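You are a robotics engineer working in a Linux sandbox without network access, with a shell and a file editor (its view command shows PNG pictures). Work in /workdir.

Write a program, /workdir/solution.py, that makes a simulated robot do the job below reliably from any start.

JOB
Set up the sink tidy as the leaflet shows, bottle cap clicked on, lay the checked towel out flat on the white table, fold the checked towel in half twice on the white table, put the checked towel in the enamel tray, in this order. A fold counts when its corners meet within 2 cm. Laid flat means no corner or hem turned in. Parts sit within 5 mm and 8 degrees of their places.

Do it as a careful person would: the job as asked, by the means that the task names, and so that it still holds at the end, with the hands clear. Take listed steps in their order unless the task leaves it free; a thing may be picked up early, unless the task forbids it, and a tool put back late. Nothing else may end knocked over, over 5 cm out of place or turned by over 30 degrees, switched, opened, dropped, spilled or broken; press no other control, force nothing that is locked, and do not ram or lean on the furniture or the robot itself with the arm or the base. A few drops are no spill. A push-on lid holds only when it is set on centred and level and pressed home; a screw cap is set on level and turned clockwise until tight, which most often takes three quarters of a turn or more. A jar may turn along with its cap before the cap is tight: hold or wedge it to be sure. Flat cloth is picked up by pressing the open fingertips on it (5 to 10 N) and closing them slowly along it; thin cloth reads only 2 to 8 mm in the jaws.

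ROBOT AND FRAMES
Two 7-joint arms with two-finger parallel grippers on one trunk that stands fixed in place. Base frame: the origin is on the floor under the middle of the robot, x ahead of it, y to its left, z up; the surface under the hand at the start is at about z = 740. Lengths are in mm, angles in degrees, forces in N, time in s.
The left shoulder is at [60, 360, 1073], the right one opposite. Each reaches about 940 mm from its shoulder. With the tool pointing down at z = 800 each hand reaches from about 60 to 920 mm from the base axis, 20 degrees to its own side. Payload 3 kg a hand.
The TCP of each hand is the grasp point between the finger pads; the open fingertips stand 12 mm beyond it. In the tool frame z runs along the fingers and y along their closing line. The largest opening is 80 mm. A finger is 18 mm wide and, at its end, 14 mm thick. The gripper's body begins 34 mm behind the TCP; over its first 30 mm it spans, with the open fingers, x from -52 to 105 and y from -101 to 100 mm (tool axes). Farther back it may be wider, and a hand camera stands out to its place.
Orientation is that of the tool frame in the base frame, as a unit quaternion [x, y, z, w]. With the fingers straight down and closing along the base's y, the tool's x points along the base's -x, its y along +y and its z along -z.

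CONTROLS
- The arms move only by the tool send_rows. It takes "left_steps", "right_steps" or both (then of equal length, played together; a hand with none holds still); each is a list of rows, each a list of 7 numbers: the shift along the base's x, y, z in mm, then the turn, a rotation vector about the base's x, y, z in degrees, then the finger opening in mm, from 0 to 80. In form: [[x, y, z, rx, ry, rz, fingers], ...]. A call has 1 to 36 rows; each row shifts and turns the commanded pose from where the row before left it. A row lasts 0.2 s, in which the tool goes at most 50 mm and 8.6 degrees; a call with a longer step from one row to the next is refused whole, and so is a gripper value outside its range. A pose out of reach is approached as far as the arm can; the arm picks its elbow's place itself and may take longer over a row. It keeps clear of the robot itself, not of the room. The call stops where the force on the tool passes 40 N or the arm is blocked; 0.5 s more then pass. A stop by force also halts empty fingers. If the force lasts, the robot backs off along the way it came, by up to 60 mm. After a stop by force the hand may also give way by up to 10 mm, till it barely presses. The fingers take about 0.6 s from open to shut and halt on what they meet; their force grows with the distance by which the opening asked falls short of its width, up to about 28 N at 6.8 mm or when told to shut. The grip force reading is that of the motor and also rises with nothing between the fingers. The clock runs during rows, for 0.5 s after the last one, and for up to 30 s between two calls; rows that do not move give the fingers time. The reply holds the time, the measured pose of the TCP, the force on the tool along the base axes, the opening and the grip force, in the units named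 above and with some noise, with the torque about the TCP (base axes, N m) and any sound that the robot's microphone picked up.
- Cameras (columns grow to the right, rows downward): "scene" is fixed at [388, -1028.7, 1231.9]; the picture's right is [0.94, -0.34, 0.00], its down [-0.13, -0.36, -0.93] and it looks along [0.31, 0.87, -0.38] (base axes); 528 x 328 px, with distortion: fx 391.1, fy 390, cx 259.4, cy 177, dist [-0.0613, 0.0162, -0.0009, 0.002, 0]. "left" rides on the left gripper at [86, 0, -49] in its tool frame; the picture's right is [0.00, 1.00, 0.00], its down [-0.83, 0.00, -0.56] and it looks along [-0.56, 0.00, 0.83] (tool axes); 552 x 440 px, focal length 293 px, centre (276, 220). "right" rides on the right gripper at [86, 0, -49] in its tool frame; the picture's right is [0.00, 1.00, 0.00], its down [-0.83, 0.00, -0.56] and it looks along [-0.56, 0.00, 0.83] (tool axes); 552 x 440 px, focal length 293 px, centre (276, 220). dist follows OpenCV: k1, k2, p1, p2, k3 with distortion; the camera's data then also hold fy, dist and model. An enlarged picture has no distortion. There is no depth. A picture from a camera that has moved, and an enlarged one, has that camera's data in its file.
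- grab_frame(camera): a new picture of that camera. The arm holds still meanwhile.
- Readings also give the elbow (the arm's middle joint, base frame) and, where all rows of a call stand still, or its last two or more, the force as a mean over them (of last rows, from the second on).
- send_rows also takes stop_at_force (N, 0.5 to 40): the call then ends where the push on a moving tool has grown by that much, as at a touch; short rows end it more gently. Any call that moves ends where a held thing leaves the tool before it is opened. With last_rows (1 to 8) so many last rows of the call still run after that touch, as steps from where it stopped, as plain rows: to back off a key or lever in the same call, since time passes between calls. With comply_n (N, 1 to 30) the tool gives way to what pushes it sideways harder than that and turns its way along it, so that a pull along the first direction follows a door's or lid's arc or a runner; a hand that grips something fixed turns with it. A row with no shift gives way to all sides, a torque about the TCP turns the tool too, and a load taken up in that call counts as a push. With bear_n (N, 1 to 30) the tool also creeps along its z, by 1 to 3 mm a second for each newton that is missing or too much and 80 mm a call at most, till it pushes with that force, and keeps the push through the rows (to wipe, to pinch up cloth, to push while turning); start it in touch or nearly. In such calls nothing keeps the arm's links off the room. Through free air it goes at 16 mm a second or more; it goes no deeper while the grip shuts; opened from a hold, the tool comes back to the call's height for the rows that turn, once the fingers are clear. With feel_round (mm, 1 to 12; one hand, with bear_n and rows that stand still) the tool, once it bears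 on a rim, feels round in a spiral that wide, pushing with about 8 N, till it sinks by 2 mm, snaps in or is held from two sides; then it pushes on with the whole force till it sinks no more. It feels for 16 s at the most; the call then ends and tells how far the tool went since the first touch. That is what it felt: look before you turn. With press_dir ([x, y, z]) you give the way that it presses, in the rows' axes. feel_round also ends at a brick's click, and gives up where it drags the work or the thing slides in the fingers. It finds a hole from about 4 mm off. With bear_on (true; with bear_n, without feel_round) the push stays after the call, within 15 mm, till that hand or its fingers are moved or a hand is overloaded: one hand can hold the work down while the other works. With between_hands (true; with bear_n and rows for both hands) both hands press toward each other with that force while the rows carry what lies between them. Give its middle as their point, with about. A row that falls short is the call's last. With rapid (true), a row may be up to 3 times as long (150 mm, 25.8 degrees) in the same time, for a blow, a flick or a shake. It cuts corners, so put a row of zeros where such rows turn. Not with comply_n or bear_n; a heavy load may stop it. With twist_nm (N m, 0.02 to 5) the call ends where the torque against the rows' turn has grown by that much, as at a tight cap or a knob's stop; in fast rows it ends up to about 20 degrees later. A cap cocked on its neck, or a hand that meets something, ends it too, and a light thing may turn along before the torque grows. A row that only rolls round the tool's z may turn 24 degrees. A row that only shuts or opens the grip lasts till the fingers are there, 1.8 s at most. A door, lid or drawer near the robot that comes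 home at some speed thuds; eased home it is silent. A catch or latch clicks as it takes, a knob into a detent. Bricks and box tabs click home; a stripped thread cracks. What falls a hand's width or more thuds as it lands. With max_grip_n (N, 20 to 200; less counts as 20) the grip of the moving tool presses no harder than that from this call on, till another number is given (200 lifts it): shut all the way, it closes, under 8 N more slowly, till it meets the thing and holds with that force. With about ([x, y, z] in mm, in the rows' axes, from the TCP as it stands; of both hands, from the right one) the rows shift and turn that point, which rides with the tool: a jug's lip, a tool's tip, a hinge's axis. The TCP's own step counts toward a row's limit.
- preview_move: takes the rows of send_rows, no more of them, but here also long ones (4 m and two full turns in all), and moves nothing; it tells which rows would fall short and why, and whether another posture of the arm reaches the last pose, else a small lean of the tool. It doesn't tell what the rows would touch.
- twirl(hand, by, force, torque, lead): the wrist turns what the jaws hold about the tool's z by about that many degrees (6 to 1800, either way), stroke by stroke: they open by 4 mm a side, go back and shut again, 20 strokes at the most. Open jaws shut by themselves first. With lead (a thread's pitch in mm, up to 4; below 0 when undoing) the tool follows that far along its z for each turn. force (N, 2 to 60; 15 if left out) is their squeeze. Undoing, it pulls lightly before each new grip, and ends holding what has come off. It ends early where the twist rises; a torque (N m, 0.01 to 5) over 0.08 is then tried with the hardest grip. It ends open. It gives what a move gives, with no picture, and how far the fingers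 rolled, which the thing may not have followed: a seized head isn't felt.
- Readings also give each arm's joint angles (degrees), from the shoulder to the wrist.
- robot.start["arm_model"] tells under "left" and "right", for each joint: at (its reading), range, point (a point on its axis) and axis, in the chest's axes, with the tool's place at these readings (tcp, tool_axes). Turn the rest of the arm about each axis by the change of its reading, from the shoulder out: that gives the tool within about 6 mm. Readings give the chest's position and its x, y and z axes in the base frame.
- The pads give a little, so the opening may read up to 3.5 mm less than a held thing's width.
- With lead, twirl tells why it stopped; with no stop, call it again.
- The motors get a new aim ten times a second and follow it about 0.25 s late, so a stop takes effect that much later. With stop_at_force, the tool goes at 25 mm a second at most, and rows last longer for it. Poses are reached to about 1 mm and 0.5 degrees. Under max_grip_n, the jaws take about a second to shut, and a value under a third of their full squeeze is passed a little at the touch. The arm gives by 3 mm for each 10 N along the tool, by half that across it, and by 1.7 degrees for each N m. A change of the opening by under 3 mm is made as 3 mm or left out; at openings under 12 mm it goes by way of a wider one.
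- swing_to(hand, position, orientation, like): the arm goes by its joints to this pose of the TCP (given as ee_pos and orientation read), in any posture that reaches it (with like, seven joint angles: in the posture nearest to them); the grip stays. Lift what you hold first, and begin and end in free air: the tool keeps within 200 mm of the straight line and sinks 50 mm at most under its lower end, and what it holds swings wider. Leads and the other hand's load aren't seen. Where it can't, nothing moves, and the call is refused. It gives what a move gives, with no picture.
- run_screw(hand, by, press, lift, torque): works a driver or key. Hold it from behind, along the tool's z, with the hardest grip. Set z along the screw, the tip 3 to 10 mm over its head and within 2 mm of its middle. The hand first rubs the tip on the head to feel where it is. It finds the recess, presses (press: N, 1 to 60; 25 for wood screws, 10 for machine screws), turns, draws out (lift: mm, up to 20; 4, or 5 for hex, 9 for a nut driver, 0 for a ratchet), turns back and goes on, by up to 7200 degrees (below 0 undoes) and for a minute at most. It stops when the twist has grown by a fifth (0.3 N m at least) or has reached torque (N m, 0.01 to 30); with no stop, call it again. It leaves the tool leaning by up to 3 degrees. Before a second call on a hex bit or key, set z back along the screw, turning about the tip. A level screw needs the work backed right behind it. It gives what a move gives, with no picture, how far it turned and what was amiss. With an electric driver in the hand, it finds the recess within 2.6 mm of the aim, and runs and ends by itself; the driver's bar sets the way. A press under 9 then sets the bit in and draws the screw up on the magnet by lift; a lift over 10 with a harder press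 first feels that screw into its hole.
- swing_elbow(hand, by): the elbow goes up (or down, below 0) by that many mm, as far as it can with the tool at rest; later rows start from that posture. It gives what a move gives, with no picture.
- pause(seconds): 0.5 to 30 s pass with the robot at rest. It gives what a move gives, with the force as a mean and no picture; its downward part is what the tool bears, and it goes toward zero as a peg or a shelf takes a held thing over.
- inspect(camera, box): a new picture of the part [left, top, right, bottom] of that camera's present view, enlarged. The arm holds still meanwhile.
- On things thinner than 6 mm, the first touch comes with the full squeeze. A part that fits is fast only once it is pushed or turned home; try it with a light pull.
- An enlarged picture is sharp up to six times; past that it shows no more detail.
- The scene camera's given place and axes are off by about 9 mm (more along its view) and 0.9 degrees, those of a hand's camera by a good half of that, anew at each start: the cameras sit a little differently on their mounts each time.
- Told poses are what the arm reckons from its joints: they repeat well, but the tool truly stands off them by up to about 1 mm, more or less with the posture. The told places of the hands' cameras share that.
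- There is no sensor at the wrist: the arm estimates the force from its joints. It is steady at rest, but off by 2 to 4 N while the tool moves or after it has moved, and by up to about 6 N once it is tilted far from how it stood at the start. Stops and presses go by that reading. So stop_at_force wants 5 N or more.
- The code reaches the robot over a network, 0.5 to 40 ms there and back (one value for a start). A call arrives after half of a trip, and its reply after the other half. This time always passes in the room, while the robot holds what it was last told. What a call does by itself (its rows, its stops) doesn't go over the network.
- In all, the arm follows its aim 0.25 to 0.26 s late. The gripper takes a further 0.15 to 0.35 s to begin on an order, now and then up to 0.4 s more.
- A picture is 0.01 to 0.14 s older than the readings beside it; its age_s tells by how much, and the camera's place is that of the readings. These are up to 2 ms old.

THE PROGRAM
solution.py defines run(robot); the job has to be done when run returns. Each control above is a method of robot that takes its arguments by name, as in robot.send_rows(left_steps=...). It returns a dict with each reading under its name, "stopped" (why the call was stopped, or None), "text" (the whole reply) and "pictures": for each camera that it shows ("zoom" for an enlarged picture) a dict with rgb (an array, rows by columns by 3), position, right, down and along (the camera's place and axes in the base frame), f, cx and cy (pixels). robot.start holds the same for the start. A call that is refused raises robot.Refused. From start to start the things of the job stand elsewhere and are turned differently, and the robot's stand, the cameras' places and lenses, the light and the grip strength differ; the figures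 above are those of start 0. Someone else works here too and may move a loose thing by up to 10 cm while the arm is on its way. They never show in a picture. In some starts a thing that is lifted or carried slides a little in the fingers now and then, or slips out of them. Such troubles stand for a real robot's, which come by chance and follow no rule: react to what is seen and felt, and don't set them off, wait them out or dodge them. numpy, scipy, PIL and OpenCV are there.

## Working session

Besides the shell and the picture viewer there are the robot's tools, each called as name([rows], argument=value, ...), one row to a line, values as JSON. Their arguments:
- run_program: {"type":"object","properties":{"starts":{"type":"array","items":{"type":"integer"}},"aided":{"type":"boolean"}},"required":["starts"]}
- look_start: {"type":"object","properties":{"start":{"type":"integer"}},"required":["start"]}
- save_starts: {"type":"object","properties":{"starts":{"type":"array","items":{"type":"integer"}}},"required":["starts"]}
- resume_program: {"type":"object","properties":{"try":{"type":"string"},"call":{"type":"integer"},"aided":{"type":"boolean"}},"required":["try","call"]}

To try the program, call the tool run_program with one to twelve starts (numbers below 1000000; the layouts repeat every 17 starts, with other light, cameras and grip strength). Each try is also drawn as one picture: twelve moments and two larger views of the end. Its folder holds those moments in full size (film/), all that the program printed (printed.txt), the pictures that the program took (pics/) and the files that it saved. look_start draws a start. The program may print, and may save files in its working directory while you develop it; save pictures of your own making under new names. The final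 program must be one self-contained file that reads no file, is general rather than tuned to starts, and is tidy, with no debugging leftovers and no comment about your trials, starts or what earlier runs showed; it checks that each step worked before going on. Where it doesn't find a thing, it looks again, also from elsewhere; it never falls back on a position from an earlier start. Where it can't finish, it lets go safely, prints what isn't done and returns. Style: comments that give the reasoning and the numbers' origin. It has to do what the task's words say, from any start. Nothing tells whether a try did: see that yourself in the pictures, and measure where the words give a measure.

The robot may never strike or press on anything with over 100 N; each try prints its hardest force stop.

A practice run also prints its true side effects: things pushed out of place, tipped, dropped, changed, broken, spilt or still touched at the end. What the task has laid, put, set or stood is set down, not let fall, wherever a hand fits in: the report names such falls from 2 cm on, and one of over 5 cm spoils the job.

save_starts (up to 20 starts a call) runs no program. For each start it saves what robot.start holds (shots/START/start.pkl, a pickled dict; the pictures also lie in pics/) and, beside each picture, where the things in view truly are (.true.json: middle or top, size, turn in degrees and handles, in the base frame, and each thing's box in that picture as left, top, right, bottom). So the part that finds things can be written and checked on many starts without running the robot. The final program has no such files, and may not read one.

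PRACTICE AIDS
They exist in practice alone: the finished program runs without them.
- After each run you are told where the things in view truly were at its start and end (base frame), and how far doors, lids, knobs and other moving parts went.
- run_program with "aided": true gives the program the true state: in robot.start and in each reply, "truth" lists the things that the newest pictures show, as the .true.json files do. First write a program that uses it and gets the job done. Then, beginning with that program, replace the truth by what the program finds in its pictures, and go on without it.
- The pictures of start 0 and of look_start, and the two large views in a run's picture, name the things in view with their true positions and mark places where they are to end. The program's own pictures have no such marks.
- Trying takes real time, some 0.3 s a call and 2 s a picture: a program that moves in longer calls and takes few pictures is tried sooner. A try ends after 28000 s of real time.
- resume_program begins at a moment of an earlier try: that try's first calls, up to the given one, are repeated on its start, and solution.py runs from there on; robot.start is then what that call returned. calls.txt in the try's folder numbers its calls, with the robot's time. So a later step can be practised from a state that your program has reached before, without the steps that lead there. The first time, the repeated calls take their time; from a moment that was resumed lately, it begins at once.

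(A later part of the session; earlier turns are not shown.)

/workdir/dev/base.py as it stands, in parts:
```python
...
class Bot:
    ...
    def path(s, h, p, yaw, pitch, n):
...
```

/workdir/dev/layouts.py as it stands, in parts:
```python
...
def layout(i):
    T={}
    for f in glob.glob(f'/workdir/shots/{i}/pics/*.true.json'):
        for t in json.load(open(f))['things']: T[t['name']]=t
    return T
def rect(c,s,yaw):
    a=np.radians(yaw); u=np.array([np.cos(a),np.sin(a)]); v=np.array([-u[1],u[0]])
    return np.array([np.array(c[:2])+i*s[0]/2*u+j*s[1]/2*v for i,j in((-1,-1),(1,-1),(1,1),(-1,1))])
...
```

View /workdir/tmp/a.png

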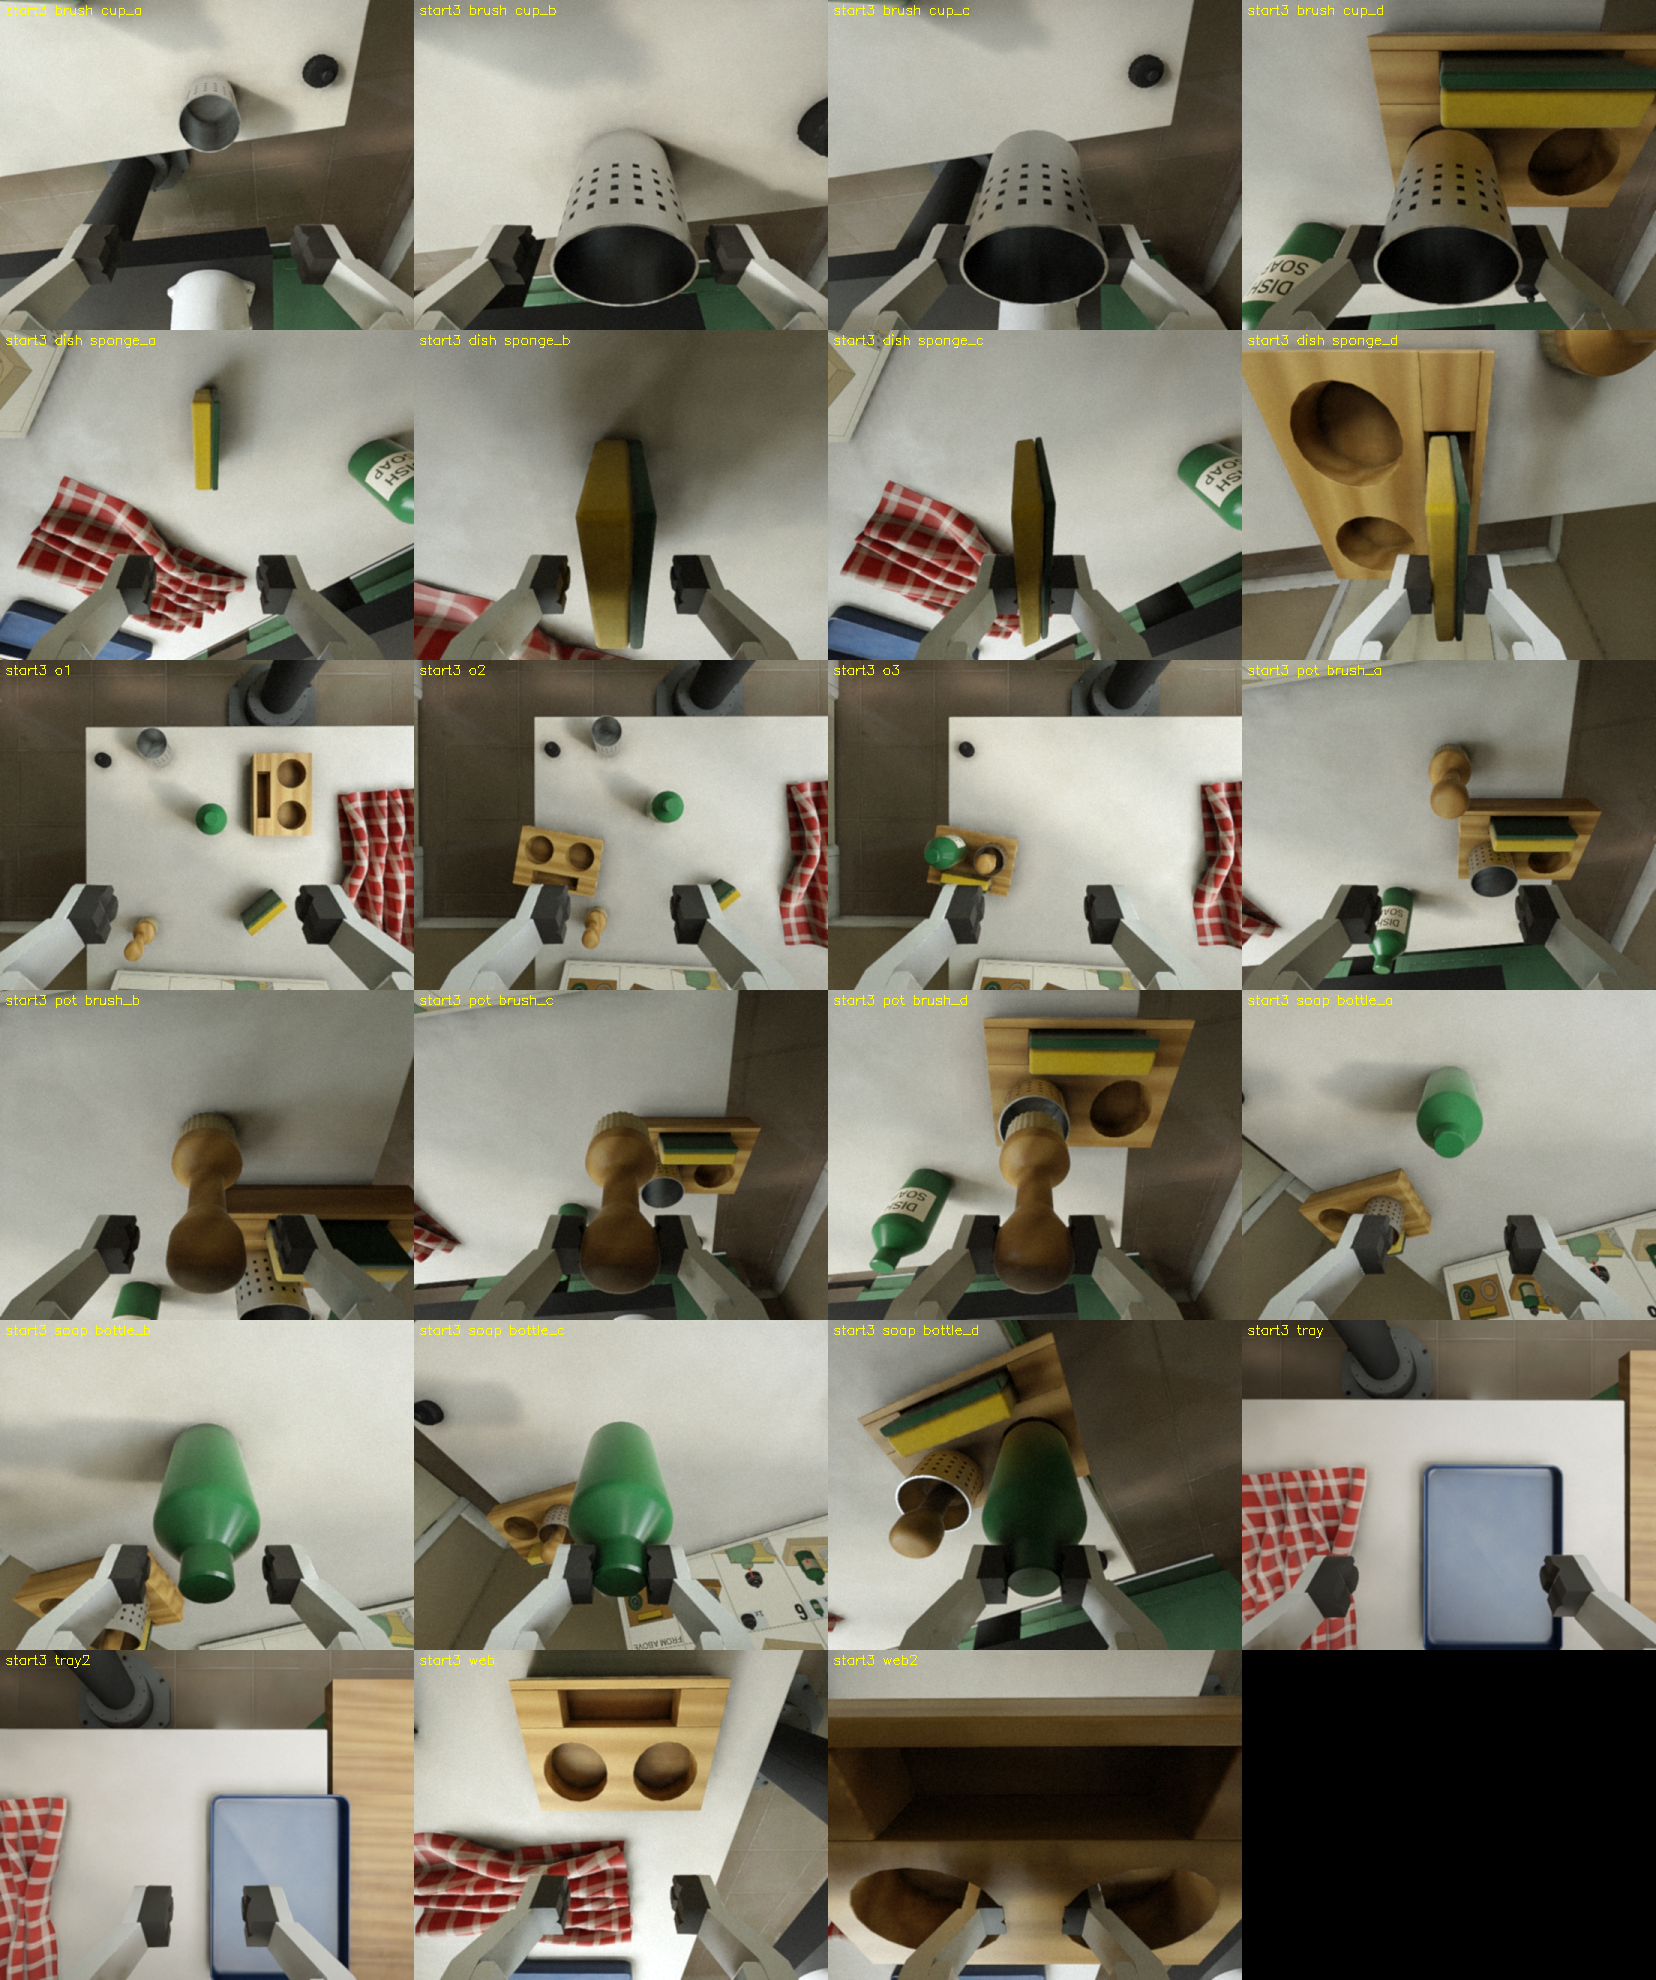

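```bash
cd /workdir; python3 -c "
import sys,pickle; sys.path.insert(0,'dev')
from layouts import *
sizes={}
for i in range(17):
    T=layout(i); tr=T.get('enamel tray') or T.get('towel tray'); t=T['sink tidy']
    s=pickle.load(open(f'shots/{i}/start.pkl','rb'))
    print(i,'F',T['white table']['top'][0]-365,T['white table']['top'][1:],T['white table']['yaw'],'tidy',np.round(t['centre'][:2]),t['yaw'],'left',round(rect(t['centre'],t['size'],t['yaw'])[:,1].max()),'tray',np.round(tr.get('centre',tr.get('top'))[:2]),tr['yaw'],'towel',np.array(T['checked towel']['corners']).mean(0).round()[:2],[round(s['pictures'][h]['f']) for h in ('left','right')], 'dist' in s['pictures']['left'])
    for n in T: sizes.setdefault(n,set()).add(tuple(T[n].get('size',[])))
print({k:v for k,v in sizes.items() if k!='checked towel'})
print(s['pictures']['left'].keys()); print(T['checked towel'], T['soap bottle'],T['bottle cap'])
P=np.array([layout(i)[n]['centre'][:2] for i in range(17) for n in ('dish sponge','brush cup','pot brush','soap bottle','bottle cap') if n in layout(i)]); Fs=np.array([layout(i)['white table']['top'][0]-365 for i in range(17) for n in ('dish sponge','brush cup','pot brush','soap bottle','bottle cap') if n in layout(i)]); print(P.min(0),P.max(0),(P[:,0]-Fs).min(),(P[:,0]-Fs).max())
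"
```

```text
0 F 310.0 [70.0, 740.0] 90.0 tidy [ 501. -283.] 154.0 left -199 tray [580. 492.] -73.0 towel [544. 117.] [293, 293] False
1 F 410.0 [70.0, 740.0] 90.0 tidy [ 646. -353.] 104.0 left -264 tray [650. 488.] -78.0 towel [659. 129.] [293, 293] False
2 F 410.0 [70.0, 740.0] 90.0 tidy [ 609. -203.] 89.0 left -124 tray [747. 500.] -79.0 towel [654.  70.] [293, 293] False
3 F 410.0 [20.0, 740.0] 90.0 tidy [ 547. -189.] -180.0 left -134 tray [685. 376.] -90.0 towel [700.  40.] [293, 293] False
4 F 410.0 [20.0, 740.0] 90.0 tidy [ 568. -382.] -89.0 left -303 tray [621. 330.] -92.0 towel [616.   6.] [293, 293] False
5 F 310.0 [70.0, 740.0] 90.0 tidy [ 578. -408.] -125.0 left -313 tray [567. 452.] -97.0 towel [568. 118.] [293, 293] False
6 F 260.0 [70.0, 740.0] 90.0 tidy [ 513. -355.] 58.0 left -260 tray [478. 461.] -69.0 towel [498. 154.] [293, 293] False
7 F 360.0 [20.0, 740.0] 90.0 tidy [ 502. -379.] -31.0 left -292 tray [568. 336.] -77.0 towel [579.  32.] [293, 293] False
8 F 410.0 [20.0, 740.0] 90.0 tidy [ 617. -421.] -65.0 left -327 tray [657. 356.] -101.0 towel [640.  93.] [293, 293] False
9 F 310.0 [20.0, 740.0] 90.0 tidy [ 607. -199.] 22.0 left -119 tray [630. 354.] -98.0 towel [565.  65.] [293, 293] False
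10 F 460.0 [20.0, 740.0] 90.0 tidy [ 581. -275.] 75.0 left -185 tray [690. 390.] -78.0 towel [678.  27.] [293, 293] False
11 F 360.0 [20.0, 740.0] 90.0 tidy [ 556. -380.] -90.0 left -302 tray [669. 431.] -73.0 towel [629.  12.] [293, 293] False
12 F 360.0 [20.0, 740.0] 90.0 tidy [ 569. -488.] 111.0 left -395 tray [602. 428.] -72.0 towel [635.  90.] [293, 293] False
13 F 260.0 [70.0, 740.0] 90.0 tidy [ 422. -391.] -86.0 left -309 tray [564. 404.] -69.0 towel [532.  78.] [293, 293] False
14 F 360.0 [-30.0, 740.0] 90.0 tidy [ 651. -427.] 88.0 left -347 tray [629. 381.] -83.0 towel [630.   1.] [293, 293] False
15 F 360.0 [70.0, 740.0] 90.0 tidy [ 461. -420.] -55.0 left -325 tray [685. 453.] -88.0 towel [590. 123.] [293, 293] False
16 F 310.0 [70.0, 740.0] 90.0 tidy [ 671. -328.] -47.0 left -233 tray [510. 395.] -101.0 towel [517.  80.] [293, 293] False
{'sink tidy': {(156.0, 110.0, 32.0)}, 'dish sponge': {(84.0, 23.0, 58.0)}, 'brush cup': {(54.0, 54.0, 66.0)}, 'pot brush': {(42.0, 42.0, 101.0)}, 'soap bottle': {(54.0, 54.0, 114.0)}, 'bottle cap': {(30.0, 30.0, 27.0)}, 'white table': {(1190.0, 730.0)}, 'towel tray': {(229.0, 314.0)}, 'sink tidy leaflet': {(420.0, 193.0, 265.0)}, 'enamel tray': {(235.0, 320.0, 28.0)}}
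dict_keys(['position', 'right', 'down', 'along', 'f', 'cx', 'cy', 'age_s', 'rgb'])
{'name': 'checked towel', 'centre': [516.0, 81.0, 750.0], 'corners': [[321.0, 152.0, 744.0], [394.0, -72.0, 741.0], [709.0, 12.0, 741.0], [644.0, 226.0, 755.0]], 'top_z': 778.0, 'own_corners': [[394.0, -72.0, 741.0], [709.0, 12.0, 741.0], [646.0, 216.0, 741.0], [323.0, 137.0, 741.0]], 'lies_open': 0.44, 'box': [0, 0, 301, 243]} {'name': 'soap bottle', 'centre': [521.0, -234.0, 797.0], 'size': [54.0, 54.0, 114.0], 'yaw': 51.0, 'tilt': 0, 'foot_top_z': [740.0, 854.0]} {'name': 'bottle cap', 'centre': [484.0, -457.0, 753.0], 'size': [30.0, 30.0, 27.0], 'yaw': 135.0, 'tilt': 0, 'foot_top_z': [740.0, 767.0]}
[ 294. -565.] [ 860. -125.] 29.0 450.0
```

```bash
cd /workdir; python3 -c "
import sys,pickle; sys.path.insert(0,'dev')
from layouts import *
for i in range(17):
    T=layout(i); F=T['white table']['top'][0]-365; l=T.get('sink tidy leaflet')
    far=max(('dish sponge','brush cup','pot brush','soap bottle','bottle cap','sink tidy'),key=lambda n:T[n]['centre'][0])
    print(i, l and (l['centre'][0]-F,l['centre'][1],l['yaw'],l['tilt']), far, T[far]['centre'][0]-F,T[far]['centre'][1],T[far]['yaw'])
"; tail -5 runs/005_start3/printed.txt | cut -c1-1500
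```

```text
0 (555.0, -258.0, -86.0, 0) dish sponge 390.0 -323.0 -46.0
1 None dish sponge 394.0 -208.0 76.0
2 None soap bottle 360.0 -157.0 -179.0
3 None pot brush 399.0 -451.0 165.0
4 None bottle cap 376.0 -341.0 35.0
5 (559.0, -265.0, -87.0, 0) dish sponge 404.0 -125.0 -78.0
6 (582.0, -181.0, -84.0, 0) soap bottle 418.0 -315.0 2.0
7 None bottle cap 383.0 -335.0 -171.0
8 None soap bottle 450.0 -477.0 -78.0
9 (581.0, -318.0, -80.0, 0) dish sponge 401.0 -361.0 92.0
10 None brush cup 373.0 -188.0 158.0
11 (540.0, -331.0, -83.0, 0) dish sponge 259.0 -236.0 80.0
12 None soap bottle 262.0 -300.0 -16.0
13 (560.0, -266.0, -98.0, 0) brush cup 305.0 -406.0 86.0
14 None dish sponge 296.0 -252.0 -161.0
15 None soap bottle 411.0 -427.0 -33.0
16 (600.0, -220.0, -90.0, 0) sink tidy 361.0 -328.0 -47.0
{'name': 'soap bottle', 'centre': [672.0, -557.0, 803.0], 'size': [54.0, 54.0, 114.0], 'yaw': -101.0, 'tilt': 0, 'foot_top_z': [746.0, 860.0]}
{'sink tidy': {'name': 'sink tidy', 'centre': [695.0, -522.0, 756.0], 'size': [156.0, 110.0, 32.0], 'yaw': -100.0, 'tilt': 0, 'foot_top_z': [740.0, 772.0]}, 'dish sponge': {'name': 'dish sponge', 'centre': [729.0, -527.0, 775.0], 'size': [84.0, 23.0, 58.0], 'yaw': -100.0, 'tilt': 0, 'foot_top_z': [746.0, 804.0]}, 'brush cup': {'name': 'brush cup', 'centre': [687.0, -480.0, 779.0], 'size': [54.0, 54.0, 66.0], 'yaw': 124.0, 'tilt': 0, 'foot_top_z': [746.0, 812.0]}, 'pot brush': {'name': 'pot brush', 'centre': [687.0, -480.0, 800.0], 'size': [42.0, 42.0, 101.0], 'yaw': 165.0, 'tilt': 0, 'foot_top_z': [750.0, 851.0]}, 'soap bottle': {'name': 'soap bottle', 'centre': [672.0, -556.0, 803.0], 'size': [54.0, 54.0, 114.0], 'yaw': -101.0, 'tilt': 0, 'foot_top_z': [746.0, 860.0]}, 'bottle cap': {'name': 'bottle cap', 'centre': [475.0, -540.0, 753.0], 'size':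 [30.0, 30.0, 27.0], 'yaw': -65.0, 'tilt': 0, 'foot_top_z': [740.0, 767.0]}, 'checked towel': {'name': 'checked towel', 'centre': [700.0, 41.0, 753.0], 'corners': [[542.0, -70.0, 741.0], [868.0, -70.0, 741.0], [861.0, 141.0, 743.0], [531.0, 160.0, 754.0]], 'top_z': 781.0, 'own_corners': [[542.0, -70.0, 741.0], [868.0, -70.0, 741.0], [861.0, 141.0, 743.0], [530.0, 152.0, 741.0]], 'lies_open': 0.39}, 'white table': {'name': 'white table', 'top': [775.0, 20.0, 740.0], 'size': [1190.0, 730.0], 'yaw': 90.0}, 'towel tray': {'name': 'towel tray', 'top': [685.0, 376.0, 744.0], 'size': [229.0, 314.0], 'yaw': -90.0}, 'enamel tray': {'name': 'e
[135.5] tray: left p=[685.1, 260.6, 763.3] F=[1.5, 0.2, -0.6] w=2.9 g=23.1 
[138.1] tray: left p=[685.4, 409.3, 763.5] F=[1.9, -0.2, -0.4] w=2.9 g=23.4 
{'sink tidy': {'name': 'sink tidy', 'centre': [695.0, -522.0, 756.0], 'size': [156.0, 110.0, 32.0], 'yaw': -100.0, 'tilt': 0, 'foot_top_z': [740.0, 772.0]}, 'dish sponge': {'name': 'dish sponge', 'centre': [729.0, -527.0, 775.0], 'size': [84.0, 23.0, 58.0], 'yaw': -100.0, 'tilt': 0, 'foot_top_z': [746.0, 804.0]}, 'brush cup': {'name': 'brush cup', 'centre': [687.0, -480.0, 779.0], 'size': [54.0, 54.0, 66.0], 'yaw': 124.0, 'tilt': 0, 'foot_top_z': [746.0, 812.0]}, 'pot brush': {'name': 'pot brush', 'centre': [687.0, -480.0, 800.0], 'size': [42.0, 42.0, 101.0], 'yaw': 165.0, 'tilt': 0, 'foot_top_z': [750.0, 851.0]}, 'soap bottle': {'name': 'soap bottle', 'centre': [672.0, -556.0, 803.0], 'size': [54.0, 54.0, 114.0], 'yaw': -101.0, 'tilt': 0, 'foot_top_z': [746.0, 860.0]}, 'bottle cap': {'name': 'bottle cap', 'centre': [475.0, -540.0, 753.0], 'size': [30.0, 30.0, 27.0], 'yaw': -65.0, 'tilt': 0, 'foot_top_z': [740.0, 767.0]}, 'checked towel': {'name': 'checked towel', 'centre': [700.0, 41.0, 753.0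], 'corners': [[542.0, -70.0, 741.0], [868.0, -70.0, 741.0], [861.0, 141.0, 743.0], [531.0, 160.0, 754.0]], 'top_z': 781.0, 'own_corners': [[542.0, -70.0, 741.0], [868.0, -70.0, 741.0], [861.0, 141.0, 743.0], [530.0, 152.0, 741.0]], 'lies_open': 0.39}, 'enamel tray': {'name': 'enamel tray', 'centre': [685.0, 525.0, 754.0], 'size': [235.0, 320.0, 28.0], 'yaw': -90.0, 'tilt': 0, 'foot_top_z': [740.0, 768.0]}, 'sink tidy leaflet': {'name': 'sink tidy leaflet', 'centre': [1004.0, -308.0, 873
```

```bash
cd /workdir; df -h . | tail -1; du -sh runs; ls runs/005_start3 runs/005_start3/pics | head -60 | tr '\n' ' '; cat runs/005_start3/pics/$(ls runs/005_start3/pics | grep json | head -1); python3 - <<'E'
import pickle,cv2,numpy as np
ims=[]
for n,box in (('soap bottle_a',(340,50,470,240)),('pot brush_a',(220,60,350,250)),('brush cup_a',(370,20,500,210)),('brush cup_b',(422,100,552,290)),('brush cup_d',(0,250,130,440)),('pot brush_d',(20,200,150,390))):
    im=pickle.load(open(f'runs/005_start3/{n}.pkl','rb'))['pic']['rgb'][box[1]:box[3],box[0]:box[2],::-1]
    ims.append(cv2.resize(im,None,fx=2,fy=2,interpolation=cv2.INTER_CUBIC))
cv2.imwrite('tmp/a.png',np.hstack(ims))
E
```

```text
/dev/vda        252G  1.8G   80G   3% /
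338M	runs
runs/005_start3: brush cup_a.pkl brush cup_b.pkl brush cup_c.pkl brush cup_d.pkl calls.txt dish sponge_a.pkl dish sponge_b.pkl dish sponge_c.pkl dish sponge_d.pkl film film.png o1.pkl o2.pkl o3.pkl pics pot brush_a.pkl pot brush_b.pkl pot brush_c.pkl pot brush_d.pkl printed.txt soap bottle_a.pkl soap bottle_b.pkl soap bottle_c.pkl soap bottle_d.pkl solution.py tray.pkl tray2.pkl web.pkl web2.pkl  runs/005_start3/pics: 000_left.json 000_left.png 000_right.json 000_right.png 000_scene.json 000_scene.png 002_right.json 002_right.png 008_right.json 008_right.png 013_right.json 013_right.png 022_right.json 022_right.png 028_right.json 028_right.png 033_right.json 033_right.png 037_right.json 037_right.png 042_right.json 042_right.png 051_right.json 051_right.png 056_right.json 056_right.png 060_right.json 060_right.png {"position": [495.2, 168.9, 1065.0], "right": [0.0007, 1.0, 0.0], "down": [0.8255, -0.0006, 0.5644], "along": [0.5644, -0.0004, -0.8255], "f": 292.6, "cx": 276.0, "cy": 220.0, "age_s": 0.021}
```

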